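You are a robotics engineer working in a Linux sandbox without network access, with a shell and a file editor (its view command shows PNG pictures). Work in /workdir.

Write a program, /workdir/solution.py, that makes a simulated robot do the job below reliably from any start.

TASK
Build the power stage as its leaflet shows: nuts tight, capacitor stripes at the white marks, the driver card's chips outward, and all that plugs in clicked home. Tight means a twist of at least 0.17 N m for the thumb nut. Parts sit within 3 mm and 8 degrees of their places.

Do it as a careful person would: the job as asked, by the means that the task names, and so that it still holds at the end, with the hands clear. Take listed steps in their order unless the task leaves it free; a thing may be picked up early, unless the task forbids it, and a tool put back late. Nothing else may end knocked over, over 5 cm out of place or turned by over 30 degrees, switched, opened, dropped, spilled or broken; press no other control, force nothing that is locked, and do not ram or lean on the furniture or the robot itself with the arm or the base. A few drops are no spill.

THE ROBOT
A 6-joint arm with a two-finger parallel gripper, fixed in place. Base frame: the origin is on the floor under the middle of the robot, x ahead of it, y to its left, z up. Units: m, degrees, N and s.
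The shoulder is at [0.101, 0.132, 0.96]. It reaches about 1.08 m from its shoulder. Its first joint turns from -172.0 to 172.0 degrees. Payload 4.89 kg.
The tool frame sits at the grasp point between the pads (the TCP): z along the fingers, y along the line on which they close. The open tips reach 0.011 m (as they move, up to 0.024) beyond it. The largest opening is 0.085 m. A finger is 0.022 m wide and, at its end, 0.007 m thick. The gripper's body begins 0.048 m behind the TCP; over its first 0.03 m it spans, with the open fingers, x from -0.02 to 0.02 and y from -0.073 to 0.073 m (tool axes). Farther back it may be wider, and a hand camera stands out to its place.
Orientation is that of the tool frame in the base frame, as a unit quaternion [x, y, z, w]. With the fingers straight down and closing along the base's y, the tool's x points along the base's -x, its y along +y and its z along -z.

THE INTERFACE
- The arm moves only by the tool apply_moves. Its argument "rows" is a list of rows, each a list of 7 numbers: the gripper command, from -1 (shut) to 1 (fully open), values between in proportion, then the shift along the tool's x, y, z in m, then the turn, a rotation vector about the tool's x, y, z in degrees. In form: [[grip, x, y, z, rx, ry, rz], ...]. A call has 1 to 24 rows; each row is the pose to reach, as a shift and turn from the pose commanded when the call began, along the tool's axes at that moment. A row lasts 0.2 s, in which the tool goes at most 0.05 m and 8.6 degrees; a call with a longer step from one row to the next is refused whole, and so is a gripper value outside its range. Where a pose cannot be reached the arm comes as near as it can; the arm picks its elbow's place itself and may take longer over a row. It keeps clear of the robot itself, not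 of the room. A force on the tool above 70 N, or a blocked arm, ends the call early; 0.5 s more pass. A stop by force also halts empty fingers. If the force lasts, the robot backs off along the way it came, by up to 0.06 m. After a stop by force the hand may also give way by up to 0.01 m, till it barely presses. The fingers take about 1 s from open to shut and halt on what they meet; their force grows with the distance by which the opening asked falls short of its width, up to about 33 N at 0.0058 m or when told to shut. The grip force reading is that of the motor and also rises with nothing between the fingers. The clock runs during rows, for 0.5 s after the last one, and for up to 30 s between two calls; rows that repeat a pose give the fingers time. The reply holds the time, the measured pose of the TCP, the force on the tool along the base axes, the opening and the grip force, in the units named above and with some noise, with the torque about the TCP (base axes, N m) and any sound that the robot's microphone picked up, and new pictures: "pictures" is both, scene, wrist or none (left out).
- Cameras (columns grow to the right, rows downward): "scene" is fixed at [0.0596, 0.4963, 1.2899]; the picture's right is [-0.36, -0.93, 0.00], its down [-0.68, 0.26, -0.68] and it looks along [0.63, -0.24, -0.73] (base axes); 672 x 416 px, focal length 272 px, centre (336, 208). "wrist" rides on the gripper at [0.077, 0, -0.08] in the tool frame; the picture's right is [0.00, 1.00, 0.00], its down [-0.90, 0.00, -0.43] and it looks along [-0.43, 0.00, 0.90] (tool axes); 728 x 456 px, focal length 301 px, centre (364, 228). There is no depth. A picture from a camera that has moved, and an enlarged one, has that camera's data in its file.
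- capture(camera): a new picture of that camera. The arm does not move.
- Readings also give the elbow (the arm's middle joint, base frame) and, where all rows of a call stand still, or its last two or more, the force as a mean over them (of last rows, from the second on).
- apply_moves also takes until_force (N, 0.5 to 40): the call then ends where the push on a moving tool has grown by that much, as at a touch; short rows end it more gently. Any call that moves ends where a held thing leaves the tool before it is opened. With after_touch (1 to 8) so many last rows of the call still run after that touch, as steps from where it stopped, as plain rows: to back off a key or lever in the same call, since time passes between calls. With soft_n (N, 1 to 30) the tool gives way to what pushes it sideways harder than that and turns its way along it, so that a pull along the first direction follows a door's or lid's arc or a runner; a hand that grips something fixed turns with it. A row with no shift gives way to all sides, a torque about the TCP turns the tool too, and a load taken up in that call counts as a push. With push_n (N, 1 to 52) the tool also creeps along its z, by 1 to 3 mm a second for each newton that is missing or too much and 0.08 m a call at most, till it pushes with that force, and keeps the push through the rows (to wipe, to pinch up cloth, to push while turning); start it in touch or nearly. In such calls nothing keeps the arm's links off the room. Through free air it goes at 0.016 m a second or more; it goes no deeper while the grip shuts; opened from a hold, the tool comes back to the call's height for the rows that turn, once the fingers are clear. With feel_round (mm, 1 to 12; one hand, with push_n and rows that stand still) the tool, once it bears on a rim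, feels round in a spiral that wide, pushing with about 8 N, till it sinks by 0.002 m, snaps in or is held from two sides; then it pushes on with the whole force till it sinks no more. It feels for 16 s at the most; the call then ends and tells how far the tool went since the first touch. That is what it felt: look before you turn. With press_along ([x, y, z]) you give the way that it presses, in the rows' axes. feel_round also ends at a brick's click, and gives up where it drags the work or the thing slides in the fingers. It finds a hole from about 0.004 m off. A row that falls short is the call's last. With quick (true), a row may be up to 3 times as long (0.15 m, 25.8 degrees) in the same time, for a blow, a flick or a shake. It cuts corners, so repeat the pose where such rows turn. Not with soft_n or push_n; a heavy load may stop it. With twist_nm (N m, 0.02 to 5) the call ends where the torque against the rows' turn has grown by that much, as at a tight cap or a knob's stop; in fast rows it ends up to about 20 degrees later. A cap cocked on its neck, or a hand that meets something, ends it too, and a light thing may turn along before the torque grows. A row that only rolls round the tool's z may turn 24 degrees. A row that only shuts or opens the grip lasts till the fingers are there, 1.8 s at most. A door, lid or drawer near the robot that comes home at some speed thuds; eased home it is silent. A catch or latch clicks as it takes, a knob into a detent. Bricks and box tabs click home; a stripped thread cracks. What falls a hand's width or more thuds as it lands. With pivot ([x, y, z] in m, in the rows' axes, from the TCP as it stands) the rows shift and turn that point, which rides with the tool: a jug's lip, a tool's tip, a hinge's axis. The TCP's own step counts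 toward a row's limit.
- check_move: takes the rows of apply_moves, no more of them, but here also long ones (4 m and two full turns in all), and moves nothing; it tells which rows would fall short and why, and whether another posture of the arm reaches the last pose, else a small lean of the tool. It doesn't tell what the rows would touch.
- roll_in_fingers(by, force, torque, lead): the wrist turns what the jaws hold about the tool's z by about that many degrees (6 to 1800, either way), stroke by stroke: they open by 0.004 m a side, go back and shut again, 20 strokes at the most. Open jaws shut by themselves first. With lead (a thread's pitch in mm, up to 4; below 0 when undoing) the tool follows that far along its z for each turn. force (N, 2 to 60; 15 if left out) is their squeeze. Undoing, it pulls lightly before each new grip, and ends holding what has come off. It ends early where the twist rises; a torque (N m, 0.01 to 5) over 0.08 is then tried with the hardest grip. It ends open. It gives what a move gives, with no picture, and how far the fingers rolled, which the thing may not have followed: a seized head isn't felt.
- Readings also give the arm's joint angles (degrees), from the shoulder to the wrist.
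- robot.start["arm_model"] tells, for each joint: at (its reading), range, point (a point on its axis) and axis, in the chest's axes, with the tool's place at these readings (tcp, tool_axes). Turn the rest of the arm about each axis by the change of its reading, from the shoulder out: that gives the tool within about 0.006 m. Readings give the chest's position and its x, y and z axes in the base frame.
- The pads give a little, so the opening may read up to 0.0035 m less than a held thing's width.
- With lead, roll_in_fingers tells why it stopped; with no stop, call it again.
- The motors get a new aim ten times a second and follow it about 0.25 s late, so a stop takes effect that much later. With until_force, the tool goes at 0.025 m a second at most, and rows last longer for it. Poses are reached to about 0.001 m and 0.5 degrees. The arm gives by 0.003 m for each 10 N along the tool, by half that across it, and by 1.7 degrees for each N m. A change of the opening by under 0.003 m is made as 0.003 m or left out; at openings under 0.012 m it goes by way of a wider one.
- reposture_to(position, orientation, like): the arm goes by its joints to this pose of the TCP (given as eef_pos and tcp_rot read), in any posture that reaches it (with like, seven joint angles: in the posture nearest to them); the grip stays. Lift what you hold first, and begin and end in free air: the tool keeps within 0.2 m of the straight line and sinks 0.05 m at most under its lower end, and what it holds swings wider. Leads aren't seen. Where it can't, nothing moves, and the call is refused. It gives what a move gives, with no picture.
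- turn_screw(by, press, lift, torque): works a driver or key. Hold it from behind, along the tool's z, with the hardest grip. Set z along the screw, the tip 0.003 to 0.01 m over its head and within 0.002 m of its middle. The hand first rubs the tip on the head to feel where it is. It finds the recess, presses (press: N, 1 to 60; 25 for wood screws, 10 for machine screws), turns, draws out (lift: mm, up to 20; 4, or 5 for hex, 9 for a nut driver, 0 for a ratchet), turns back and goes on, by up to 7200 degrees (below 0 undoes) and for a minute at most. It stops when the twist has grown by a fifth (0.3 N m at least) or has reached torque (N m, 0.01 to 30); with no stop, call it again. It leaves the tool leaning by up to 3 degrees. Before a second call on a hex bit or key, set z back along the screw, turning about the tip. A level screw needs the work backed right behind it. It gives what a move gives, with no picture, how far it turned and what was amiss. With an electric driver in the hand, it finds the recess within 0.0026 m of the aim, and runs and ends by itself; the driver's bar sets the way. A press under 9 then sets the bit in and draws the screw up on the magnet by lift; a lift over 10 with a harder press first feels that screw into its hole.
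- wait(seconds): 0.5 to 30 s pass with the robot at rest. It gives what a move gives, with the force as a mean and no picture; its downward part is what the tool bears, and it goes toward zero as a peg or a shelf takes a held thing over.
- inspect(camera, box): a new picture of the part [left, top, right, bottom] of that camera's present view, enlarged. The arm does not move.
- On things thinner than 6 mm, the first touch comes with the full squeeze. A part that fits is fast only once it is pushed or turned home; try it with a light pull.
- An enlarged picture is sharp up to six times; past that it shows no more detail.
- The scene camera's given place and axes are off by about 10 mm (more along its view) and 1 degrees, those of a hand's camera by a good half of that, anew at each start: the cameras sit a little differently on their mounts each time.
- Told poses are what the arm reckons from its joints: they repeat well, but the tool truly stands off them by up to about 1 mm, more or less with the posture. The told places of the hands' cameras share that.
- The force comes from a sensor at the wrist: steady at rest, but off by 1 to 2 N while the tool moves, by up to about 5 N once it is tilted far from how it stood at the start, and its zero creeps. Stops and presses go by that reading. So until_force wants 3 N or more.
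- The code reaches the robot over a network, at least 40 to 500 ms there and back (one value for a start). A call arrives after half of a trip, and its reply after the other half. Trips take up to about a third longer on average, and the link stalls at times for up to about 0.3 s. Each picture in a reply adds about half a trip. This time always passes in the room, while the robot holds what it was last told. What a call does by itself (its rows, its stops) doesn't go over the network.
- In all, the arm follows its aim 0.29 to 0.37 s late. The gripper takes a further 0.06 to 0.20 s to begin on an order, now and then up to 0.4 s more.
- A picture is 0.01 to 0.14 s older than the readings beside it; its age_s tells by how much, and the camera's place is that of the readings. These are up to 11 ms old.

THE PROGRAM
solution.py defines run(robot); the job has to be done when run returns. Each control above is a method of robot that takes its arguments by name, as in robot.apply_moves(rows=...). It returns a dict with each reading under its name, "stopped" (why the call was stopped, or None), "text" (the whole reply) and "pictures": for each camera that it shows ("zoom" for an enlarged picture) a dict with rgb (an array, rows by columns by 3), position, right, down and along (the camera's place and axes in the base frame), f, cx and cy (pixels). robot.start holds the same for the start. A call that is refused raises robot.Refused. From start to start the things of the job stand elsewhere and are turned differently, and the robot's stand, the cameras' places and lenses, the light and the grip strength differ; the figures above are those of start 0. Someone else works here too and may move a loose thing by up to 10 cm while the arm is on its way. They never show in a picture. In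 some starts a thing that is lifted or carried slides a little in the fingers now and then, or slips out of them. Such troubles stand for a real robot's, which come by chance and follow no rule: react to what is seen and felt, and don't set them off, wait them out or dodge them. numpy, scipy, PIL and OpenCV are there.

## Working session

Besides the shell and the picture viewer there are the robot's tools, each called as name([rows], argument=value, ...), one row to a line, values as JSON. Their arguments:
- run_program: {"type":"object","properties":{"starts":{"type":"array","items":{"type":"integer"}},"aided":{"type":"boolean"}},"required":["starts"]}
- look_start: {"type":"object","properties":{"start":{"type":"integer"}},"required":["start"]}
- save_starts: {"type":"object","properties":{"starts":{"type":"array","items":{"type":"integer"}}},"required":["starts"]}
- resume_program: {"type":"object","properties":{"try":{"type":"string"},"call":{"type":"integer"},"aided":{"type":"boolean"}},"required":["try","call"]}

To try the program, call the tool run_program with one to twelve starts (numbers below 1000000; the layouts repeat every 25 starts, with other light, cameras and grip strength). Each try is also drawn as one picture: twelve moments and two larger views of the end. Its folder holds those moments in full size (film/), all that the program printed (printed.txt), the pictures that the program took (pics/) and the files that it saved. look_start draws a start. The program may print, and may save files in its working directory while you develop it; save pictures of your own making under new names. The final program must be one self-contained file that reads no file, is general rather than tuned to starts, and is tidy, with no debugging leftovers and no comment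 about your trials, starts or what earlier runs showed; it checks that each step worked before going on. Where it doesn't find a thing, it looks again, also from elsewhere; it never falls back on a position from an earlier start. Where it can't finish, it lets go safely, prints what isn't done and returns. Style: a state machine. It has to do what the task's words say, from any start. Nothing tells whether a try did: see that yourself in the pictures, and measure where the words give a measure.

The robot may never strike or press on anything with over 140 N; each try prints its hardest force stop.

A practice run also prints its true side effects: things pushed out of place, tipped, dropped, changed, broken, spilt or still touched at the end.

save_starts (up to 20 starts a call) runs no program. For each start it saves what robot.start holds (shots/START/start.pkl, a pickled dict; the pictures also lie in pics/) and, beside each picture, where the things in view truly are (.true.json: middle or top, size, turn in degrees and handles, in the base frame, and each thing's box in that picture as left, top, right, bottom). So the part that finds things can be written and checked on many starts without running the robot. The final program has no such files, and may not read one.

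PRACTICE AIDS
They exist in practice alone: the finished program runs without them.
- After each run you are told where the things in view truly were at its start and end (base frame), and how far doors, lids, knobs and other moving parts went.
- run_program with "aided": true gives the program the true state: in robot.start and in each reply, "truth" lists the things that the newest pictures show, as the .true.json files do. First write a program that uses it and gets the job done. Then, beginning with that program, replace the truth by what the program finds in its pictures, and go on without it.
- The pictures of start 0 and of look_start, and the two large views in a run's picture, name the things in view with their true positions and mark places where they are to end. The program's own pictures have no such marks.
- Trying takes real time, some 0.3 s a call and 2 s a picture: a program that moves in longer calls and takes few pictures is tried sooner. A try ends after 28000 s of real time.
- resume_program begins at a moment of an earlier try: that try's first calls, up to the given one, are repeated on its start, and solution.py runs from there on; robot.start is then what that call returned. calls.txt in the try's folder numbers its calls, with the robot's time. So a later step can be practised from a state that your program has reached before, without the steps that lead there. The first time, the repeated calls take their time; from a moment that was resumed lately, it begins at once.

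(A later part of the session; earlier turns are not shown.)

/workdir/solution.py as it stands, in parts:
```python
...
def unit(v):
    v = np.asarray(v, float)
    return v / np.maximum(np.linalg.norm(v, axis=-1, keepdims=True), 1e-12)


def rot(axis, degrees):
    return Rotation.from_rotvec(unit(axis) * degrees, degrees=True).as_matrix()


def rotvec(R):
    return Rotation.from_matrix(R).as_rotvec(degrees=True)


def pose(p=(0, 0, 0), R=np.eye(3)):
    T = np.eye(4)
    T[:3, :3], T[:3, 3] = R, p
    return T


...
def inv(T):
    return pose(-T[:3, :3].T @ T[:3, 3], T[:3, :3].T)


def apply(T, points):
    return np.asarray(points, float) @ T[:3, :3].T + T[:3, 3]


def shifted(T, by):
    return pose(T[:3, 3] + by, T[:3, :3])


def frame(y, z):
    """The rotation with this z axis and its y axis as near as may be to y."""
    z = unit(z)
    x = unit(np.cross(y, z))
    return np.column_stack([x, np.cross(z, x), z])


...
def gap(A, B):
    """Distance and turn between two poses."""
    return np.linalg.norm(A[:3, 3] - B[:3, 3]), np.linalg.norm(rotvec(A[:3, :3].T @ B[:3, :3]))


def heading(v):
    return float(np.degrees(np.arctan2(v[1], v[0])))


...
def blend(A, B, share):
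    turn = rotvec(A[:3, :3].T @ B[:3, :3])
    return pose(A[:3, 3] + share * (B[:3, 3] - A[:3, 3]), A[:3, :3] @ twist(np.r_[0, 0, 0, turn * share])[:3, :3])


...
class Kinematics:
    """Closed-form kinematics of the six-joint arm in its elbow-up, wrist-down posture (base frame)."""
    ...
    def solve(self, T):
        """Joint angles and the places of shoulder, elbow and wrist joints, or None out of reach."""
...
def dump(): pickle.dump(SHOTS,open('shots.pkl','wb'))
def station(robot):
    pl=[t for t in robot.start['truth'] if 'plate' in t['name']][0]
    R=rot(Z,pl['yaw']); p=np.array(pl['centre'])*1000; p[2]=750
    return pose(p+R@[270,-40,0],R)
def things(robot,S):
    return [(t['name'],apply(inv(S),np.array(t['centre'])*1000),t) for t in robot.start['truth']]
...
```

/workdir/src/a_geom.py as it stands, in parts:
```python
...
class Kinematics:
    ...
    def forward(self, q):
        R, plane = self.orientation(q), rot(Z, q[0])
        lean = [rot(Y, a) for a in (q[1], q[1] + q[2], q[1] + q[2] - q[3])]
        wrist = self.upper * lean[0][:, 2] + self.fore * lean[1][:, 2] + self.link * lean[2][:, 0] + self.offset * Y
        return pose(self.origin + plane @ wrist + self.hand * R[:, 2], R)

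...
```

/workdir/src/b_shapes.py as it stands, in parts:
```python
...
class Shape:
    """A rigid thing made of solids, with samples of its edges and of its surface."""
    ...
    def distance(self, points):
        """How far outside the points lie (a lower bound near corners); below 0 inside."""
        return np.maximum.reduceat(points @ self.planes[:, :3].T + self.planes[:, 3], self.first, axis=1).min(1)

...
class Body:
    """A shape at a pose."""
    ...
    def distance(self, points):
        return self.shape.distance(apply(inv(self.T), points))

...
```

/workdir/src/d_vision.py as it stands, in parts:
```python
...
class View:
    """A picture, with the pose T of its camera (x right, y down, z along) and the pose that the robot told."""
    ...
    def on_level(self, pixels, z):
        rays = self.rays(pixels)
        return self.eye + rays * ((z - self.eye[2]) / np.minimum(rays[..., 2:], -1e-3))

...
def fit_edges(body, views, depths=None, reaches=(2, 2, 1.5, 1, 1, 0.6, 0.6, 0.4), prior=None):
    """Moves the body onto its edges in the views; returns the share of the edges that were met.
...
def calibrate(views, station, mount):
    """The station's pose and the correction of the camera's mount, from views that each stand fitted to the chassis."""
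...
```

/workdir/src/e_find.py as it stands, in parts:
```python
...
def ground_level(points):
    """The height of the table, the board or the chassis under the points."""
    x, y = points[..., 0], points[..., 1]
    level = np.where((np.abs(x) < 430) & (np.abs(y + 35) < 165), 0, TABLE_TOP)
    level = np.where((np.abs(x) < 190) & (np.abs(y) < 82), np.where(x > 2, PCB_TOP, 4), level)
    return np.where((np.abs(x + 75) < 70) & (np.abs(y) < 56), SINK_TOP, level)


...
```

```bash
cd /workdir; cat > src/f_hand.py <<'E'


# ---------------------------------------------------------------- the hand and its room

OPEN = 85.2


def tip_reach(opening):
    """How far the fingertips reach beyond the TCP."""
    return float(np.sqrt(57 ** 2 - (opening / 2 - 6.5) ** 2) - 33)


@lru_cache(512)
def hand_boxes(opening):
    """Low and high corners of boxes round the hand's +y half: fingertip, finger, knuckle, palm, body, camera, wrist."""
    tip, y = tip_reach(opening), opening / 2
    return np.array([[(-11, y, tip - 9), (11, y + 7, tip)], [(-11, y, tip - 40), (11, y + 11.5, tip - 9)],
                     [(-14, y, -48), (14, y + 29, tip - 40)], [(-20, -1, -78), (20, 45 + y * 2 / 3, -48)],
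                     [(-38, -1, -150), (38, 60, -78)], [(20, -1, -118), (94, 30, -68)], [(-44, -1, -285), (44, 44, -150)]])


@lru_cache(512)
def hand_corners(opening):
    shares = np.array([(i, j, k) for i in (0, 1) for j in (0, 1) for k in (0, 0.5, 1)])
    half = np.vstack([low + shares * (high - low) for low, high in hand_boxes(opening)])
    return np.vstack([half, half * (1, -1, 1)])


@lru_cache(128)
def fingers_shape(opening):
    return Shape([box((low[0] - 1, high[0] + 1), (side * low[1], side * (high[1] + 2)), (low[2], high[2]), "black")
                  for low, high in hand_boxes(opening)[:4] for side in (-1, 1)])


def hand_distance(points, opening):
    """The least distance of points in the tool frame from each box of the hand."""
    points = np.column_stack([points[:, 0], np.abs(points[:, 1]), points[:, 2]])
    boxes = hand_boxes(opening)[:, :, None]
    outside = np.maximum(np.maximum(boxes[:, 0] - points, points - boxes[:, 1]), 0)
    return np.sqrt(np.einsum("bpk,bpk->bp", outside, outside).min(1, initial=1e6))


def skyline(points):
    """The height to stay above: the ground, the leaflet, and the strips beside and behind the board where cloths lie."""
    x, y = points[..., 0], points[..., 1]
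    leaflet = np.where((np.abs(x) < 255) & (y > 143), np.minimum(2.2 * (y - 143), 340), TABLE_TOP)
    cloths = np.where(y > 200, np.where(x < 0, 110, 40), np.where(x < -512, 45, TABLE_TOP))
    return np.maximum(ground_level(points), np.maximum(leaflet, cloths))


class Room:
    """The things that the hand, and what it carries, must keep clear of."""

    def __init__(self, bodies):
        points = np.vstack([apply(body.T, body.shape.cloud) for body in bodies])
        self.points = points[points[:, 2] > ground_level(points) + 0.5]
        rim = [(x, y, 0) for x in range(-430, 431, 4) for y in (-200, 130)] + [(x, y, 0) for x in (-430, 430) for y in range(-200, 131, 4)]
        edges = CHASSIS.shape.edges[0][:, :3]
        self.points = np.vstack([self.points, rim, edges[edges[:, 2] > 1]])

    def near(self, corners, margin):
        return self.points[((self.points > corners.min(0) - margin) & (self.points < corners.max(0) + margin)).all(1)]

    def hand_clearance(self, T, opening, most=10):
        corners = apply(T, hand_corners(opening))
        above = (corners[:, 2] - skyline(corners)).min()
        if above <= 0:
            return above
        low = corners[corners[:, 2] < 180]
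        points = self.near(low, most + 30) if len(low) else self.points[:0]
        return min(above, most, hand_distance(apply(inv(T), points), opening).min())

    def body_clearance(self, body, most=10, standing=False):
        corners = apply(body.T, body.shape.corners)
        points = self.near(corners, most)
        above = most if standing else (corners[:, 2] - skyline(corners)).min()
        return min(above, body.distance(points).min(initial=most))
E
cat > src/g_arm.py <<'E'


# ---------------------------------------------------------------- the arm

class Trouble(Exception):
    """A step did not work."""


def line(A, B, step=45.0):
    """Poses on the straight way from A to B, without A."""
    far, turn = gap(A, B)
    count = int(np.ceil(max(far / step, turn / 7.5, 1e-6)))
    return [blend(A, B, (k + 1) / count) for k in range(count)]


def backed(T, by):
    """The tool pose so far back along its fingers."""
    return shifted(T, -by * T[:3, 2])


class Arm:
    """The robot, driven in the station frame."""

    def __init__(self, robot):
        self.robot, self.reply, self.kinematics = robot, robot.start, Kinematics(robot.start)
        self.station, self.mount = np.eye(4), np.eye(4)
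        self.camera = inv(self.tool) @ View(robot.start["pictures"]["wrist"]).told
        self.asked, self.heard = OPEN, ""

    @property
    def tool(self):
        told = pose(np.array(self.reply["eef_pos"]) * 1000, Rotation.from_quat(self.reply["tcp_rot"]).as_matrix())
        return inv(self.station) @ told

    @property
    def opening(self):
        return float(np.clip(round(self.reply["grip_width"] * 1000), 0, OPEN))

    @property
    def force(self):
        return self.station[:3, :3].T @ self.reply["contact_force"]

    def outward(self, place):
        """The level direction from the robot to the place."""
        return unit((place - apply(inv(self.station), self.kinematics.origin)) * (1, 1, 0))

    def joints(self, T, spare=1.0):
        """The joint angles for a tool pose; None where the arm would be at its limits or the wrist among things."""
        solved = self.kinematics.solve(self.station @ T)
        if solved is None:
            return None
        q, wrist = solved[0], apply(inv(self.station), solved[1][1:]) + (0, 55, -55)
        margins = np.array([3, 3, 14, 3, 3, 5]) * spare
        limits = self.kinematics.limits
        if (q < limits[:, 0] + margins).any() or (q > limits[:, 1] - margins).any() or abs(q[4] - 90) > 72 - 6 * spare:
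            return None
        return q if (wrist[:, 2] > skyline(wrist)).all() else None

    def note(self, reply):
        self.reply = reply
        self.heard += str(reply.get("sound") or "")

    def run(self, poses, **options):
        """Goes through the poses; returns why the robot stopped early, or None."""
        start, grip = self.tool, float(np.clip(2 * self.asked / OPEN - 1, -1, 1))
        for first in range(0, len(poses), 24):
            steps = [inv(start) @ T for T in poses[first:first + 24]]
            rows = [[grip, *(step[:3, 3] / 1000).tolist(), *rotvec(step[:3, :3]).tolist()] for step in steps]
            self.note(self.robot.apply_moves(rows=rows, **options))
            if self.reply["stopped"]:
                return self.reply["stopped"]
            start = start @ steps[-1]
        return None

    def follow(self, poses):
        stopped = self.run(poses)
        if stopped:
            raise Trouble(f"the arm was stopped: {stopped}")

    def move(self, T, step=20.0):
        self.follow(line(self.tool, T, step))

    def settle(self, T, within=0.25):
        """Moves to the pose and corrects what the arm falls short of it."""
        for _ in range(4):
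            far, turn = gap(self.tool, T)
            if far < within and turn < within:
                break
            self.follow(line(self.tool, T, 12) + [T])

    def feel(self, T, force, step=4.0):
        """Moves toward the pose until the push has grown by the force; tells whether something was met."""
        return bool(self.run(line(self.tool, T, step), until_force=force))

    def grip(self, opening):
        self.asked = opening
        self.run([self.tool] * 2)

    def leg(self, A, B, curved):
        """Poses from A to B, turning by the joints and on a straight line unless curved; None if out of reach."""
        ends = [self.kinematics.solve(self.station @ T) for T in (A, B)]
        if None in ends:
            return None
        first, last = ends[0][0], ends[1][0]
        count = int(max(gap(A, B)[0] / 45, gap(A, B)[1] / 8)) + 1
        while True:
            shares = np.arange(1, count + 1) / count
            poses = [inv(self.station) @ self.kinematics.forward(first + (last - first) * s) for s in shares]
            if not curved:
                poses = [pose(A[:3, 3] + (B[:3, 3] - A[:3, 3]) * s, T[:3, :3]) for s, T in zip(shares, poses)]
            far, turn = np.max([gap(*pair) for pair in zip([A] + poses, poses)], axis=0)
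            if far < 47 and turn < 8.2:
                return poses if all(self.joints(T, 0.3) is not None for T in poses) else None
            count = int(count * max(far / 46, turn / 8.1)) + 1

    def raised(self, T, height):
        """The pose lifted to the height, and drawn in toward the robot as far as its reach demands."""
        lifted = shifted(T, Z * max(height - T[2, 3], 0))
        for inward in range(0, 121, 15):
            drawn = shifted(lifted, -inward * self.outward(T[:3, 3]))
            if self.joints(drawn, 0.6) is not None:
                return drawn
        return lifted

    def route(self, goal, room, held=None):
        """The lowest clear way to the goal: up, across and down. Held is a body in the tool frame."""
        def clear(T):
            return room.hand_clearance(T, self.opening, 20) >= 20 and \
                (held is None or room.body_clearance(Body(held.shape, T @ held.T), 15) >= 15)

        start = self.tool
        for height in (0, 70, 100, 130, 160, 200, 250, 320):
            A, B = self.raised(start, height), self.raised(goal, height)
            for curved in (False, True) if clear(B) else ():
                across = self.leg(A, B, curved)
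                if across and (clear(A) or height > 150) and all(map(clear, across[::-1])):
                    up = line(start, A, 35) + [A] if gap(start, A)[0] > 0.1 else []
                    return up + across + [B] + (line(B, goal, 30) if gap(B, goal)[0] > 0.1 else [])
        raise Trouble("no clear way for the arm")

    def travel(self, goal, room, held=None):
        self.follow(self.route(goal, room, held))

    def aim(self, target, toward, slant, distance, row):
        """The tool pose from which the target shows in that row of the picture, seen looking in a level direction."""
        along = toward * np.sin(np.radians(slant)) - Z * np.cos(np.radians(slant))
        view = pose(target - distance * along, frame(toward + Z * np.tan(np.radians(slant)), along))
        return view @ pose(R=rot(X, -np.degrees(np.arctan((228 - row) / 301)))) @ inv(self.camera @ self.mount)

    def picture(self, zoom, row, column=364):
        half = np.array([364, 228]) / zoom
        corners = np.round([column - half[0], row - half[1], column + half[0], row + half[1]]).astype(int)
        view = View(self.robot.inspect(camera="wrist", box=corners.tolist())["pictures"]["zoom"])
        view.T = inv(self.station) @ view.told @ self.mount
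        view.hand = [Body(fingers_shape(self.opening), self.tool)]
        return view
E
cat > src/h_eyes.py <<'E'


# ---------------------------------------------------------------- finding the chassis

BOARD_HEIGHT = 750.0
PCB_MIDDLE = np.array([94.0, 0, PCB_TOP])


def green_patches(view, level):
    """Rectangles (middle, heading of the long side) of green that could be the circuit board, the likeliest first."""
    red, green, blue = cv2.split(cv2.blur(view.rgb.astype(np.float32), (2, 2)))
    mask = ((green > 1.3 * red + 5) & (green > 1.12 * blue + 3)).astype(np.uint8)
    size = max(3, int(view.f / 50))
    count, labels, stats, _ = cv2.connectedComponentsWithStats(cv2.morphologyEx(mask, cv2.MORPH_CLOSE, np.ones((size, size))))
    found = []
    for label in np.flatnonzero(stats[1:, cv2.CC_STAT_AREA] > 60) + 1:
        points = view.on_level(np.argwhere(labels == label)[:, ::-1], level)
        middle, sides, turn = cv2.minAreaRect(points[:, :2].astype(np.float32))
        misfit = np.abs(np.log((np.sort(sides) + 1) / (156, 184))).sum()
        if misfit < 1.2 and 400 < np.hypot(*middle) < 1200:
            found.append((misfit, np.array([*middle, level]), turn + 90 * (sides[0] < sides[1])))
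    return [patch[1:] for patch in sorted(found, key=lambda patch: patch[0])]


def station_at(middle, turn):
    return pose(middle, rot(Z, turn)) @ pose(-PCB_MIDDLE)


def chassis_in(view, guess=None):
    """The chassis' pose in the base frame as one view shows it, or None. The view is left standing in the station frame."""
    view.T, view.hand = view.told, []
    guesses = [] if guess is None else [guess]
    for middle, turn in green_patches(view, BOARD_HEIGHT + PCB_TOP)[:2]:
        guesses += [station_at(middle, turn + quarter) for quarter in (0, 180, 90, 270)]
    best = (0.38, None)
    for shift in ((0, 0, 0), (12, 0, 0), (-12, 0, 0), (0, 12, 0), (0, -12, 0)):
        for T in guesses:
            body = Body(CHASSIS.shape, T @ pose(shift))
            if fit_edges(body, [view], reaches=(12, 10, 8, 6, 6, 4, 3, 2, 2)) > 0.5:
                best = max(best, (fit_edges(body, [view]), body.T), key=lambda pair: pair[0])
            if best[0] > 0.45:
                break
        if best[1] is not None:
            view.T = inv(best[1]) @ view.told
            return best[1]
    return None
E
cat > dev/e2.py <<'E'
import pickle
SH=[]
def run(robot):
    arm=Arm(robot); room=Room([BENCH,CHASSIS]); t=__import__('time').time
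    sc=View(robot.start['pictures']['scene']); P=green_patches(sc,768); print(P)
    mid=P[0][0]; arm.station=station_at(mid,heading(mid)-90)
    arm.travel(arm.aim(PCB_MIDDLE,Y,15,420,150),room)
    v=arm.picture(1.7,150); t0=t(); T=chassis_in(v); print('chassis',T[:3,3],heading(T[:3,0]),t()-t0)
    arm.station=pose(T[:3,3],rot(Z,heading(T[:3,0]))); views=[v]
    for az,sl in ((75,25),(0,50),(-75,25),(0,10)):
        arm.travel(arm.aim(np.array([10,0,20.]),rot(Z,az)@Y,sl,330,150),room)
        v=arm.picture(1.7,150); t0=t()
        if chassis_in(v,v.told@inv(v.T)) is not None: views.append(v)
        else: print('miss')
        arm.station,arm.mount,e=calibrate(views,arm.station,arm.mount); print(np.round(arm.station[:3,3],1),np.round(arm.mount[:3,3],1),round(e,2),round(t()-t0,1))
    for x in (-440,-220,0,220,440):
        p=np.array([x,-45,0.]); arm.travel(arm.aim(p,unit(Y+arm.outward(p)),15,500,150),room); v=arm.picture(1.7,150)
        SH.append(dict(rgb=v.rgb,f=v.f,pr=v.principal,T=v.T,tool=arm.tool,w=arm.opening))
    pickle.dump((SH,arm.station,robot.start.get('truth')),open('survey.pkl','wb'))
    g=shifted(arm.tool,[-30,0,-40])
    for k in range(4):
        arm.follow(line(arm.tool,g,12)+[g]); print('err',np.round(arm.tool[:3,3]-g[:3,3],2),round(gap(arm.tool,g)[1],2))
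    arm.grip(40); print(arm.reply['text'],arm.reply.keys())
E
cat src/*.py dev/e2.py > solution.py
```

```text
(no output)
```

run_program(starts=[1,4,6,8,9,10,11,14,17,18,19,2], aided=true)

```text
start 1: the program ran to its end; ended at 38 s after 25 calls; force stops 0; side effects: none; picture: runs/009_start1/film.png
truly, at the start (base frame, m): pink insulator plate middle [0.507, 0.691, 0.759], turned -45.0 degrees; white switching module middle [0.342, 0.571, 0.769], turned -145.0 degrees; pink insulator plate middle [0.454, 0.744, 0.759], turned -45.0 degrees; white switching module middle [0.267, 0.658, 0.769], turned 145.0 degrees; small square fan middle [0.411, 0.818, 0.78], turned -89.0 degrees; thumb nut middle [0.404, 0.496, 0.76], turned -102.0 degrees; thumb nut middle [0.456, 0.455, 0.76], turned -106.0 degrees; thumb nut middle [0.479, 0.385, 0.756], turned -133.0 degrees; thumb nut middle [0.568, 0.405, 0.76], turned 10.0 degrees; red bus bar middle [0.663, 0.302, 0.766], turned -45.0 degrees; blue bus bar middle [0.631, 0.27, 0.766], turned -45.0 degrees; striped capacitor middle [0.698, 0.164, 0.767], turned 119.0 degrees; striped capacitor middle [0.791, 0.146, 0.775], turned -10.0 degrees; striped capacitor middle [0.871, 0.107, 0.768], turned 174.0 degrees; main transformer middle [0.825, 0.252, 0.778], turned -33.0 degrees; orange start relay middle [0.801, 0.064, 0.761], turned -65.0 degrees
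truly, at the end (base frame, m): pink insulator plate middle [0.507, 0.691, 0.759], turned -45.0 degrees; white switching module middle [0.342, 0.571, 0.769], turned -145.0 degrees; pink insulator plate middle [0.454, 0.744, 0.759], turned -45.0 degrees; white switching module middle [0.267, 0.658, 0.769], turned 145.0 degrees; small square fan middle [0.411, 0.818, 0.78], turned -89.0 degrees; thumb nut middle [0.404, 0.496, 0.76], turned -102.0 degrees; thumb nut middle [0.456, 0.455, 0.76], turned -106.0 degrees; thumb nut middle [0.479, 0.385, 0.756], turned -133.0 degrees; thumb nut middle [0.568, 0.405, 0.76], turned 10.0 degrees; red bus bar middle [0.663, 0.302, 0.766], turned -45.0 degrees; blue bus bar middle [0.631, 0.27, 0.766], turned -45.0 degrees; striped capacitor middle [0.698, 0.164, 0.767], turned 119.0 degrees; striped capacitor middle [0.791, 0.146, 0.775], turned -10.0 degrees; striped capacitor middle [0.871, 0.107, 0.768], turned 174.0 degrees; main transformer middle [0.825, 0.252, 0.778], turned -33.0 degrees; orange start relay middle [0.801, 0.064, 0.761], turned -65.0 degrees
[(array([754.05859375, 389.83840942, 768.        ]), 134.19253158569336)]
chassis [662.87835469 470.20632036 757.25823107] -44.95228089487715 0.8865101337432861
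[673.9 471.  756.2] [3.5 4.8 2.9] 0.15 0.4
[669.3 472.1 750. ] [1.5 2.2 9. ] 0.24 1.7
[669.7 472.  749.7] [1.3 1.2 8.8] 0.27 0.4
[669.7 472.1 749.8] [0.7 1.2 8.8] 0.27 0.5
err [-0.12 -0.77  0.9 ] 0.16
err [-0.76  0.29 -0.4 ] 0.16
err [ 0.8   0.01 -0.6 ] 0.41
err [-0.69  0.36  0.7 ] 0.16
t: 37.5
eef_pos: [0.8482, 0.1228, 1.125]
tcp_rot: [-0.231, 0.972, 0.009, 0.035]
contact_force: [0.2, -0.3, 0.2]
mean force: [0.06, -0.17, 0.22]
wrist_torque: [0.03, 0.03, 0.02]
grip_width: 0.0401
gripper_force: 0.1
joint angles: [-1.5, 42.6, 0.0, 34.6, 80.8, 87.9, -28.1]
elbow: [0.3481, -0.0, 1.2731]
joints allow a turn about the tool's z of: [200.0, -140.0]
chest position: [-0.0002, -0.0001, 0.9602]
chest axes: [[1.0, 0.0, 0.0], [0.0, 1.0, 0.0], [0.0, 0.0, 1.0]] dict_keys(['stopped', 'text', 't', 'eef_pos', 'tcp_rot', 'contact_force', 'mean force', 'wrist_torque', 'grip_width', 'gripper_force', 'joint angles', 'elbow', "joints allow a turn about the tool's z of", 'chest position', 'chest axes', 'truth', 'pictures'])

start 4: the program ran to its end; ended at 38 s after 25 calls; force stops 0; side effects: none; picture: runs/009_start4/film.png
truly, at the start (base frame, m): pink insulator plate middle [0.401, 0.726, 0.759], turned -45.0 degrees; white switching module middle [0.298, 0.617, 0.769], turned -41.0 degrees; pink insulator plate middle [0.348, 0.779, 0.759], turned -45.0 degrees; white switching module middle [0.249, 0.666, 0.769], turned -51.0 degrees; small square fan middle [0.159, 0.771, 0.752], turned -13.0 degrees; thumb nut middle [0.378, 0.634, 0.76], turned 89.0 degrees; thumb nut middle [0.373, 0.486, 0.77], turned -45.0 degrees; thumb nut middle [0.425, 0.457, 0.76], turned -144.0 degrees; thumb nut middle [0.408, 0.396, 0.759], turned -151.0 degrees; red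 bus bar middle [0.556, 0.337, 0.766], turned -45.0 degrees; blue bus bar middle [0.525, 0.305, 0.766], turned -45.0 degrees; striped capacitor middle [0.684, 0.289, 0.768], turned -89.0 degrees; striped capacitor middle [0.684, 0.181, 0.775], turned -10.0 degrees; striped capacitor middle [0.752, 0.126, 0.768], turned -125.0 degrees; main transformer middle [0.793, 0.078, 0.767], turned 168.0 degrees; orange start relay middle [0.828, 0.217, 0.761], turned 169.0 degrees
truly, at the end (base frame, m): pink insulator plate middle [0.401, 0.726, 0.759], turned -45.0 degrees; white switching module middle [0.298, 0.617, 0.769], turned -41.0 degrees; pink insulator plate middle [0.348, 0.779, 0.759], turned -45.0 degrees; white switching module middle [0.249, 0.666, 0.769], turned -51.0 degrees; small square fan middle [0.159, 0.771, 0.752], turned -13.0 degrees; thumb nut middle [0.378, 0.634, 0.76], turned 89.0 degrees; thumb nut middle [0.373, 0.486, 0.77], turned -45.0 degrees; thumb nut middle [0.425, 0.457, 0.76], turned -144.0 degrees; thumb nut middle [0.408, 0.396, 0.759], turned -151.0 degrees; red bus bar middle [0.556, 0.337, 0.766], turned -45.0 degrees; blue bus bar middle [0.525, 0.305, 0.766], turned -45.0 degrees; striped capacitor middle [0.684, 0.289, 0.768], turned -89.0 degrees; striped capacitor middle [0.684, 0.181, 0.775], turned -10.0 degrees; striped capacitor middle [0.752, 0.126, 0.768], turned -125.0 degrees; main transformer middle [0.793, 0.078, 0.767], turned 168.0 degrees; orange start relay middle [0.828, 0.217, 0.761], turned 169.0 degrees
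[(array([626.60302734, 447.74276733, 768.        ]), 134.55077362060547)]
chassis [570.64730126 498.88047746 739.13347662] -45.07086570241316 0.6427996158599854
[561.3 507.3 739.9] [8.6 1.9 0.3] 0.1 0.4
[563.1 506.6 750.3] [ 8.8  7.5 -8.4] 0.14 0.6
[563.2 506.6 750. ] [ 9.   6.5 -8.5] 0.26 0.4
[563.3 506.7 749.6] [ 9.2  6.  -8.1] 0.25 0.4
err [-0.9  -0.12  0.2 ] 0.11
err [0.16 0.24 0.3 ] 0.11
err [0.09 0.32 0.3 ] 0.11
err [ 0.44  0.11 -0.8 ] 0.58
t: 37.8
eef_pos: [0.7821, 0.1525, 1.1073]
tcp_rot: [-0.246, 0.968, 0.012, 0.039]
contact_force: [0.8, 0.3, 0.1]
mean force: [0.64, 0.29, 0.14]
wrist_torque: [-0.03, 0.1, 0.01]
grip_width: 0.0404
gripper_force: 0.0
joint angles: [0.7, 30.5, 0.0, 57.2, 91.7, 87.7, -27.7]
elbow: [0.276, 0.01, 1.326]
joints allow a turn about the tool's z of: [200.0, -140.0]
chest position: [-0.0002, -0.0001, 0.9601]
chest axes: [[1.0, 0.0, 0.0], [0.0, 1.0, 0.0], [0.0, 0.0, 1.0]] dict_keys(['stopped', 'text', 't', 'eef_pos', 'tcp_rot', 'contact_force', 'mean force', 'wrist_torque', 'grip_width', 'gripper_force', 'joint angles', 'elbow', "joints allow a turn about the tool's z of", 'chest position', 'chest axes', 'truth', 'pictures'])

start 6: the program ran to its end; ended at 35 s after 25 calls; force stops 0; side effects: none; picture: runs/009_start6/film.png
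truly, at the start (base frame, m): pink insulator plate middle [0.436, 0.691, 0.759], turned -45.0 degrees; white switching module middle [0.334, 0.581, 0.769], turned -41.0 degrees; pink insulator plate middle [0.383, 0.744, 0.759], turned -45.0 degrees; white switching module middle [0.284, 0.631, 0.769], turned -51.0 degrees; small square fan middle [0.222, 0.726, 0.777], turned -166.0 degrees; thumb nut middle [0.378, 0.535, 0.76], turned 175.0 degrees; thumb nut middle [0.425, 0.477, 0.76], turned -91.0 degrees; thumb nut middle [0.443, 0.415, 0.77], turned -45.0 degrees; thumb nut middle [0.493, 0.383, 0.76], turned -106.0 degrees; red bus bar middle [0.592, 0.302, 0.766], turned -45.0 degrees; blue bus bar middle [0.52, 0.262, 0.756], turned -83.0 degrees; striped capacitor middle [0.627, 0.102, 0.758], turned -127.0 degrees; striped capacitor middle [0.72, 0.146, 0.775], turned -10.0 degrees; striped capacitor middle [0.844, 0.041, 0.758], turned -79.0 degrees; main transformer middle [0.774, 0.275, 0.772], turned 15.0 degrees; orange start relay middle [0.73, 0.205, 0.761], turned 138.0 degrees
truly, at the end (base frame, m): pink insulator plate middle [0.436, 0.691, 0.759], turned -45.0 degrees; white switching module middle [0.334, 0.581, 0.769], turned -41.0 degrees; pink insulator plate middle [0.383, 0.744, 0.759], turned -45.0 degrees; white switching module middle [0.284, 0.631, 0.769], turned -51.0 degrees; small square fan middle [0.222, 0.726, 0.777], turned -166.0 degrees; thumb nut middle [0.378, 0.535, 0.76], turned 175.0 degrees; thumb nut middle [0.425, 0.477, 0.76], turned -91.0 degrees; thumb nut middle [0.443, 0.415, 0.77], turned -45.0 degrees; thumb nut middle [0.493, 0.383, 0.76], turned -106.0 degrees; red bus bar middle [0.592, 0.302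, 0.766], turned -45.0 degrees; blue bus bar middle [0.52, 0.262, 0.756], turned -83.0 degrees; striped capacitor middle [0.627, 0.102, 0.758], turned -127.0 degrees; striped capacitor middle [0.72, 0.146, 0.775], turned -10.0 degrees; striped capacitor middle [0.844, 0.041, 0.758], turned -79.0 degrees; main transformer middle [0.774, 0.275, 0.772], turned 15.0 degrees; orange start relay middle [0.73, 0.205, 0.761], turned 138.0 degrees
[(array([661.38000488, 408.33270264, 768.        ]), 134.67535781860352)]
chassis [591.5537519  465.47651442 749.77693267] -45.171876316152606 0.6311438083648682
[599.5 471.5 749.6] [3.4 7.5 4.5] 0.12 0.4
[598.8 471.5 750.8] [2.7 8.1 3.8] 0.16 0.6
[599.  471.3 750.4] [3.2 7.2 3.9] 0.19 0.3
[598.9 471.4 750.5] [3.1 7.3 3.9] 0.19 0.4
err [ 0.3   0.12 -0.9 ] 0.11
err [0.09 0.05 0.1 ] 0.11
err [ 0.16 -0.02  0.1 ] 0.11
err [ 0.16 -0.02  0.1 ] 0.11
t: 35.2
eef_pos: [0.8067, 0.1227, 1.1189]
tcp_rot: [-0.234, 0.972, 0.012, 0.03]
contact_force: [0.0, -0.8, 0.0]
mean force: [0.12, -0.91, -0.2]
wrist_torque: [0.1, -0.01, 0.01]
grip_width: 0.0403
gripper_force: 0.0
joint angles: [-1.6, 34.5, 0.0, 48.8, 86.4, 87.8, -28.6]
elbow: [0.3011, 0.0, 1.3098]
joints allow a turn about the tool's z of: [200.0, -140.0]
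chest position: [0.0002, 0.0001, 0.9598]
chest axes: [[1.0, 0.0, 0.0], [0.0, 1.0, 0.0], [0.0, 0.0, 1.0]] dict_keys(['stopped', 'text', 't', 'eef_pos', 'tcp_rot', 'contact_force', 'mean force', 'wrist_torque', 'grip_width', 'gripper_force', 'joint angles', 'elbow', "joints allow a turn about the tool's z of", 'chest position', 'chest axes', 'truth', 'pictures'])

start 8: the program ran to its end; ended at 40 s after 25 calls; force stops 0; side effects: none; picture: runs/009_start8/film.png
truly, at the start (base frame, m): pink insulator plate middle [0.472, 0.797, 0.759], turned -45.0 degrees; white switching module middle [0.369, 0.687, 0.769], turned -41.0 degrees; pink insulator plate middle [0.419, 0.85, 0.759], turned -45.0 degrees; white switching module middle [0.32, 0.737, 0.769], turned -51.0 degrees; small square fan middle [0.298, 0.812, 0.78], turned -99.0 degrees; thumb nut middle [0.374, 0.591, 0.76], turned -106.0 degrees; thumb nut middle [0.456, 0.582, 0.76], turned -169.0 degrees; thumb nut middle [0.479, 0.521, 0.77], turned -45.0 degrees; thumb nut middle [0.527, 0.455, 0.76], turned -124.0 degrees; red bus bar middle [0.627, 0.408, 0.766], turned -45.0 degrees; blue bus bar middle [0.595, 0.376, 0.766], turned -45.0 degrees; striped capacitor middle [0.826, 0.457, 0.768], turned 77.0 degrees; striped capacitor middle [0.88, 0.362, 0.768], turned -12.0 degrees; striped capacitor middle [0.925, 0.319, 0.768], turned 180.0 degrees; main transformer middle [0.839, 0.121, 0.762], turned -18.0 degrees; orange start relay middle [0.898, 0.207, 0.756], turned 63.0 degrees
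truly, at the end (base frame, m): pink insulator plate middle [0.472, 0.797, 0.759], turned -45.0 degrees; white switching module middle [0.369, 0.687, 0.769], turned -41.0 degrees; pink insulator plate middle [0.419, 0.85, 0.759], turned -45.0 degrees; white switching module middle [0.32, 0.737, 0.769], turned -51.0 degrees; small square fan middle [0.298, 0.812, 0.78], turned -99.0 degrees; thumb nut middle [0.374, 0.591, 0.76], turned -106.0 degrees; thumb nut middle [0.456, 0.582, 0.76], turned -169.0 degrees; thumb nut middle [0.479, 0.521, 0.77], turned -45.0 degrees; thumb nut middle [0.527, 0.455, 0.76], turned -124.0 degrees; red bus bar middle [0.627, 0.408, 0.766], turned -45.0 degrees; blue bus bar middle [0.595, 0.376, 0.766], turned -45.0 degrees; striped capacitor middle [0.826, 0.457, 0.768], turned 77.0 degrees; striped capacitor middle [0.88, 0.362, 0.768], turned -12.0 degrees; striped capacitor middle [0.925, 0.319, 0.768], turned 180.0 degrees; main transformer middle [0.839, 0.121, 0.762], turned -18.0 degrees; orange start relay middle [0.898, 0.207, 0.756], turned 63.0 degrees
[(array([689.08001709, 505.02362061, 768.        ]), 135.36798095703125)]
chassis [631.31813719 572.5998898  742.0317799 ] -44.910986866967804 0.6083505153656006
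[634.2 577.3 742.8] [4.3 2.8 1.4] 0.15 0.3
[633.8 577.8 749.6] [ 2.1  7.5 -3.6] 0.16 0.6
[634.1 577.7 749.3] [ 2.2  7.  -3.4] 0.22 0.4
[634.2 577.7 749.4] [ 2.2  7.  -3.2] 0.21 0.4
err [-0.48  0.13 -0.3 ] 0.0
err [-0.41  0.2  -0.3 ] 0.0
err [ 0.37 -0.43  0.7 ] 0.0
err [-0.06  0.98 -0.5 ] 0.0
t: 39.9
eef_pos: [0.8397, 0.2256, 1.1114]
tcp_rot: [-0.263, 0.964, 0.008, 0.037]
contact_force: [0.3, -0.5, 0.4]
mean force: [0.11, -0.54, 0.26]
wrist_torque: [0.07, 0.05, -0.01]
grip_width: 0.0399
gripper_force: 0.1
joint angles: [6.1, 44.9, 0.0, 32.7, 81.6, 88.4, -24.3]
elbow: [0.3568, 0.039, 1.2609]
joints allow a turn about the tool's z of: [200.0, -150.0]
chest position: [-0.0001, -0.0001, 0.9599]
chest axes: [[1.0, 0.0, 0.0], [0.0, 1.0, 0.0], [0.0, 0.0, 1.0]] dict_keys(['stopped', 'text', 't', 'eef_pos', 'tcp_rot', 'contact_force', 'mean force', 'wrist_torque', 'grip_width', 'gripper_force', 'joint angles', 'elbow', "joints allow a turn about the tool's z of", 'chest position', 'chest axes', 'truth', 'pictures'])

start 9: the program ran to its end; ended at 49 s after 25 calls; force stops 0; side effects: none; picture: runs/009_start9/film.png
truly, at the start (base frame, m): pink insulator plate middle [0.868, -0.189, 0.759], turned -135.0 degrees; white switching module middle [0.758, -0.086, 0.769], turned -131.0 degrees; pink insulator plate middle [0.921, -0.136, 0.759], turned -135.0 degrees; white switching module middle [0.808, -0.037, 0.769], turned -141.0 degrees; small square fan middle [0.892, -0.03, 0.78], turned -127.0 degrees; thumb nut middle [0.663, -0.099, 0.76], turned 102.0 degrees; thumb nut middle [0.631, -0.128, 0.76], turned 13.0 degrees; thumb nut middle [0.573, -0.176, 0.76], turned -40.0 degrees; thumb nut middle [0.556, -0.231, 0.77], turned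 -135.0 degrees; red bus bar middle [0.479, -0.344, 0.766], turned -135.0 degrees; blue bus bar middle [0.46, -0.282, 0.757], turned 62.0 degrees; striped capacitor middle [0.363, -0.394, 0.768], turned 3.0 degrees; striped capacitor middle [0.372, -0.467, 0.768], turned -49.0 degrees; striped capacitor middle [0.306, -0.479, 0.768], turned -12.0 degrees; main transformer middle [0.488, -0.53, 0.772], turned 49.0 degrees; orange start relay middle [0.504, -0.714, 0.751], turned 57.0 degrees
truly, at the end (base frame, m): thumb nut middle [0.556, -0.231, 0.77], turned -135.0 degrees; red bus bar middle [0.479, -0.344, 0.766], turned -135.0 degrees; blue bus bar middle [0.46, -0.282, 0.757], turned 62.0 degrees; striped capacitor middle [0.363, -0.394, 0.768], turned 3.0 degrees; striped capacitor middle [0.372, -0.467, 0.768], turned -49.0 degrees; striped capacitor middle [0.306, -0.479, 0.768], turned -12.0 degrees; main transformer middle [0.488, -0.53, 0.772], turned 49.0 degrees; orange start relay middle [0.504, -0.714, 0.751], turned 57.0 degrees; green driver card middle [0.473, -0.614, 0.776], turned -135.0 degrees
[(array([ 597.70068359, -419.6121521 ,  768.        ]), 44.967620849609375)]
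chassis [ 649.96059745 -344.89615491  744.90377047] -134.65850108676617 0.687697172164917
[ 646.3 -352.   744.6] [-1.2 -1.5 -0.8] 0.11 0.3
[ 647.6 -350.6  751.2] [-4.8  3.6 -4.7] 0.25 0.7
[ 647.5 -351.4  750.2] [-4.8  1.6 -4.2] 0.32 0.5
[ 647.5 -351.5  749.8] [-4.8  1.2 -3.9] 0.3 0.5
err [ 0.37 -0.38 -0.6 ] 0.11
err [-0.12  0.96  0.4 ] 0.11
err [ 0.51 -0.38 -0.7 ] 0.11
err [-0.48 -0.1   0.4 ] 0.11
t: 48.5
eef_pos: [0.305, -0.5672, 1.1144]
tcp_rot: [0.473, 0.88, -0.011, 0.03]
contact_force: [-0.3, 0.3, -0.9]
mean force: [-0.21, 0.3, -0.73]
wrist_torque: [-0.05, -0.05, 0.0]
grip_width: 0.0403
gripper_force: 0.2
joint angles: [-79.9, 13.2, 0.0, 80.2, 96.6, 88.1, -23.3]
elbow: [0.0839, -0.094, 1.3741]
joints allow a turn about the tool's z of: [190.0, -150.0]
chest position: [0.0001, -0.0001, 0.9601]
chest axes: [[1.0, 0.0, 0.0], [0.0, 1.0, 0.0], [0.0, 0.0, 1.0]] dict_keys(['stopped', 'text', 't', 'eef_pos', 'tcp_rot', 'contact_force', 'mean force', 'wrist_torque', 'grip_width', 'gripper_force', 'joint angles', 'elbow', "joints allow a turn about the tool's z of", 'chest position', 'chest axes', 'truth', 'pictures'])

start 10: the program crashed; ended at 0 s after 0 calls; force stops 0; side effects: none; picture: runs/009_start10/film.png
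truly, at the start (base frame, m): pink insulator plate middle [0.507, 0.762, 0.759], turned -45.0 degrees; white switching module middle [0.404, 0.652, 0.769], turned -41.0 degrees; pink insulator plate middle [0.454, 0.815, 0.759], turned -45.0 degrees; white switching module middle [0.314, 0.683, 0.769], turned 177.0 degrees; small square fan middle [0.348, 0.786, 0.78], turned -37.0 degrees; thumb nut middle [0.418, 0.582, 0.76], turned 10.0 degrees; thumb nut middle [0.479, 0.521, 0.77], turned -45.0 degrees; thumb nut middle [0.514, 0.486, 0.77], turned -45.0 degrees; thumb nut middle [0.553, 0.434, 0.76], turned 54.0 degrees; red bus bar middle [0.662, 0.373, 0.766], turned -45.0 degrees; blue bus bar middle [0.631, 0.341, 0.766], turned -45.0 degrees; striped capacitor middle [0.744, 0.299, 0.767], turned -117.0 degrees; striped capacitor middle [0.789, 0.188, 0.767], turned 163.0 degrees; striped capacitor middle [0.832, 0.139, 0.767], turned 145.0 degrees; main transformer middle [0.801, 0.338, 0.772], turned -30.0 degrees; orange start relay middle [0.959, 0.234, 0.761], turned 71.0 degrees
truly, at the end (base frame, m): pink insulator plate middle [0.507, 0.762, 0.759], turned -45.0 degrees; white switching module middle [0.404, 0.652, 0.769], turned -41.0 degrees; pink insulator plate middle [0.454, 0.815, 0.759], turned -45.0 degrees; white switching module middle [0.314, 0.683, 0.769], turned 177.0 degrees; small square fan middle [0.348, 0.786, 0.78], turned -37.0 degrees; thumb nut middle [0.418, 0.582, 0.76], turned 10.0 degrees; thumb nut middle [0.479, 0.521, 0.77], turned -45.0 degrees; thumb nut middle [0.514, 0.486, 0.77], turned -45.0 degrees; thumb nut middle [0.553, 0.434, 0.76], turned 54.0 degrees; red bus bar middle [0.662, 0.373, 0.766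], turned -45.0 degrees; blue bus bar middle [0.631, 0.341, 0.766], turned -45.0 degrees; striped capacitor middle [0.744, 0.299, 0.767], turned -117.0 degrees; striped capacitor middle [0.789, 0.188, 0.767], turned 163.0 degrees; striped capacitor middle [0.832, 0.139, 0.767], turned 145.0 degrees; main transformer middle [0.801, 0.338, 0.772], turned -30.0 degrees; orange start relay middle [0.959, 0.234, 0.761], turned 71.0 degrees
[]
Traceback (most recent call last):
  File "solution.py", line 1044, in run
    mid=P[0][0]; arm.station=station_at(mid,heading(mid)-90)
        ~^^^
IndexError: list index out of range

start 11: the program ran to its end; ended at 37 s after 25 calls; force stops 0; side effects: none; picture: runs/009_start11/film.png
truly, at the start (base frame, m): pink insulator plate middle [0.436, 0.832, 0.759], turned -45.0 degrees; white switching module middle [0.334, 0.723, 0.769], turned -41.0 degrees; pink insulator plate middle [0.383, 0.885, 0.759], turned -45.0 degrees; white switching module middle [0.259, 0.85, 0.769], turned 175.0 degrees; small square fan middle [0.199, 0.776, 0.78], turned 107.0 degrees; thumb nut middle [0.363, 0.582, 0.76], turned 75.0 degrees; thumb nut middle [0.408, 0.592, 0.77], turned -45.0 degrees; thumb nut middle [0.443, 0.556, 0.77], turned -45.0 degrees; thumb nut middle [0.469, 0.468, 0.758], turned -93.0 degrees; red bus bar middle [0.592, 0.443, 0.766], turned -45.0 degrees; blue bus bar middle [0.56, 0.412, 0.766], turned -45.0 degrees; striped capacitor middle [0.689, 0.354, 0.767], turned 101.0 degrees; striped capacitor middle [0.823, 0.376, 0.767], turned -179.0 degrees; striped capacitor middle [0.872, 0.316, 0.767], turned -168.0 degrees; main transformer middle [0.838, 0.196, 0.762], turned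 57.0 degrees; orange start relay middle [0.865, 0.503, 0.761], turned 172.0 degrees
truly, at the end (base frame, m): pink insulator plate middle [0.436, 0.832, 0.759], turned -45.0 degrees; white switching module middle [0.334, 0.723, 0.769], turned -41.0 degrees; pink insulator plate middle [0.383, 0.885, 0.759], turned -45.0 degrees; white switching module middle [0.259, 0.85, 0.769], turned 175.0 degrees; small square fan middle [0.199, 0.776, 0.78], turned 107.0 degrees; thumb nut middle [0.363, 0.582, 0.76], turned 75.0 degrees; thumb nut middle [0.408, 0.592, 0.77], turned -45.0 degrees; thumb nut middle [0.443, 0.556, 0.77], turned -45.0 degrees; thumb nut middle [0.469, 0.468, 0.758], turned -93.0 degrees; red bus bar middle [0.592, 0.443, 0.766], turned -45.0 degrees; blue bus bar middle [0.56, 0.412, 0.766], turned -45.0 degrees; striped capacitor middle [0.689, 0.354, 0.767], turned 101.0 degrees; striped capacitor middle [0.823, 0.376, 0.767], turned -179.0 degrees; striped capacitor middle [0.872, 0.316, 0.767], turned -168.0 degrees; main transformer middle [0.838, 0.196, 0.762], turned 57.0 degrees; orange start relay middle [0.865, 0.503, 0.761], turned 172.0 degrees
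[(array([666.98138428, 551.86804199, 768.        ]), 135.0602149963379)]
chassis [606.67058851 611.21477119 743.27302181] -45.718947469311054 0.8105595111846924
[597.9 612.2 744.5] [ 8.1 -5.7 -4.8] 0.06 0.4
[598.6 612.  747.6] [ 8.  -4.3 -7.7] 0.15 0.5
[598.5 612.  747.6] [ 8.1 -4.2 -7.8] 0.14 0.4
[598.4 612.  748.2] [ 7.8 -3.8 -8. ] 0.16 0.5
err [-1.18 -1.01  0.  ] 0.16
err [0.58 0.48 0.  ] 0.16
err [0.09 0.55 0.2 ] 0.57
err [-0.55 -0.51  0.3 ] 0.16
t: 36.7
eef_pos: [0.8259, 0.2623, 1.1119]
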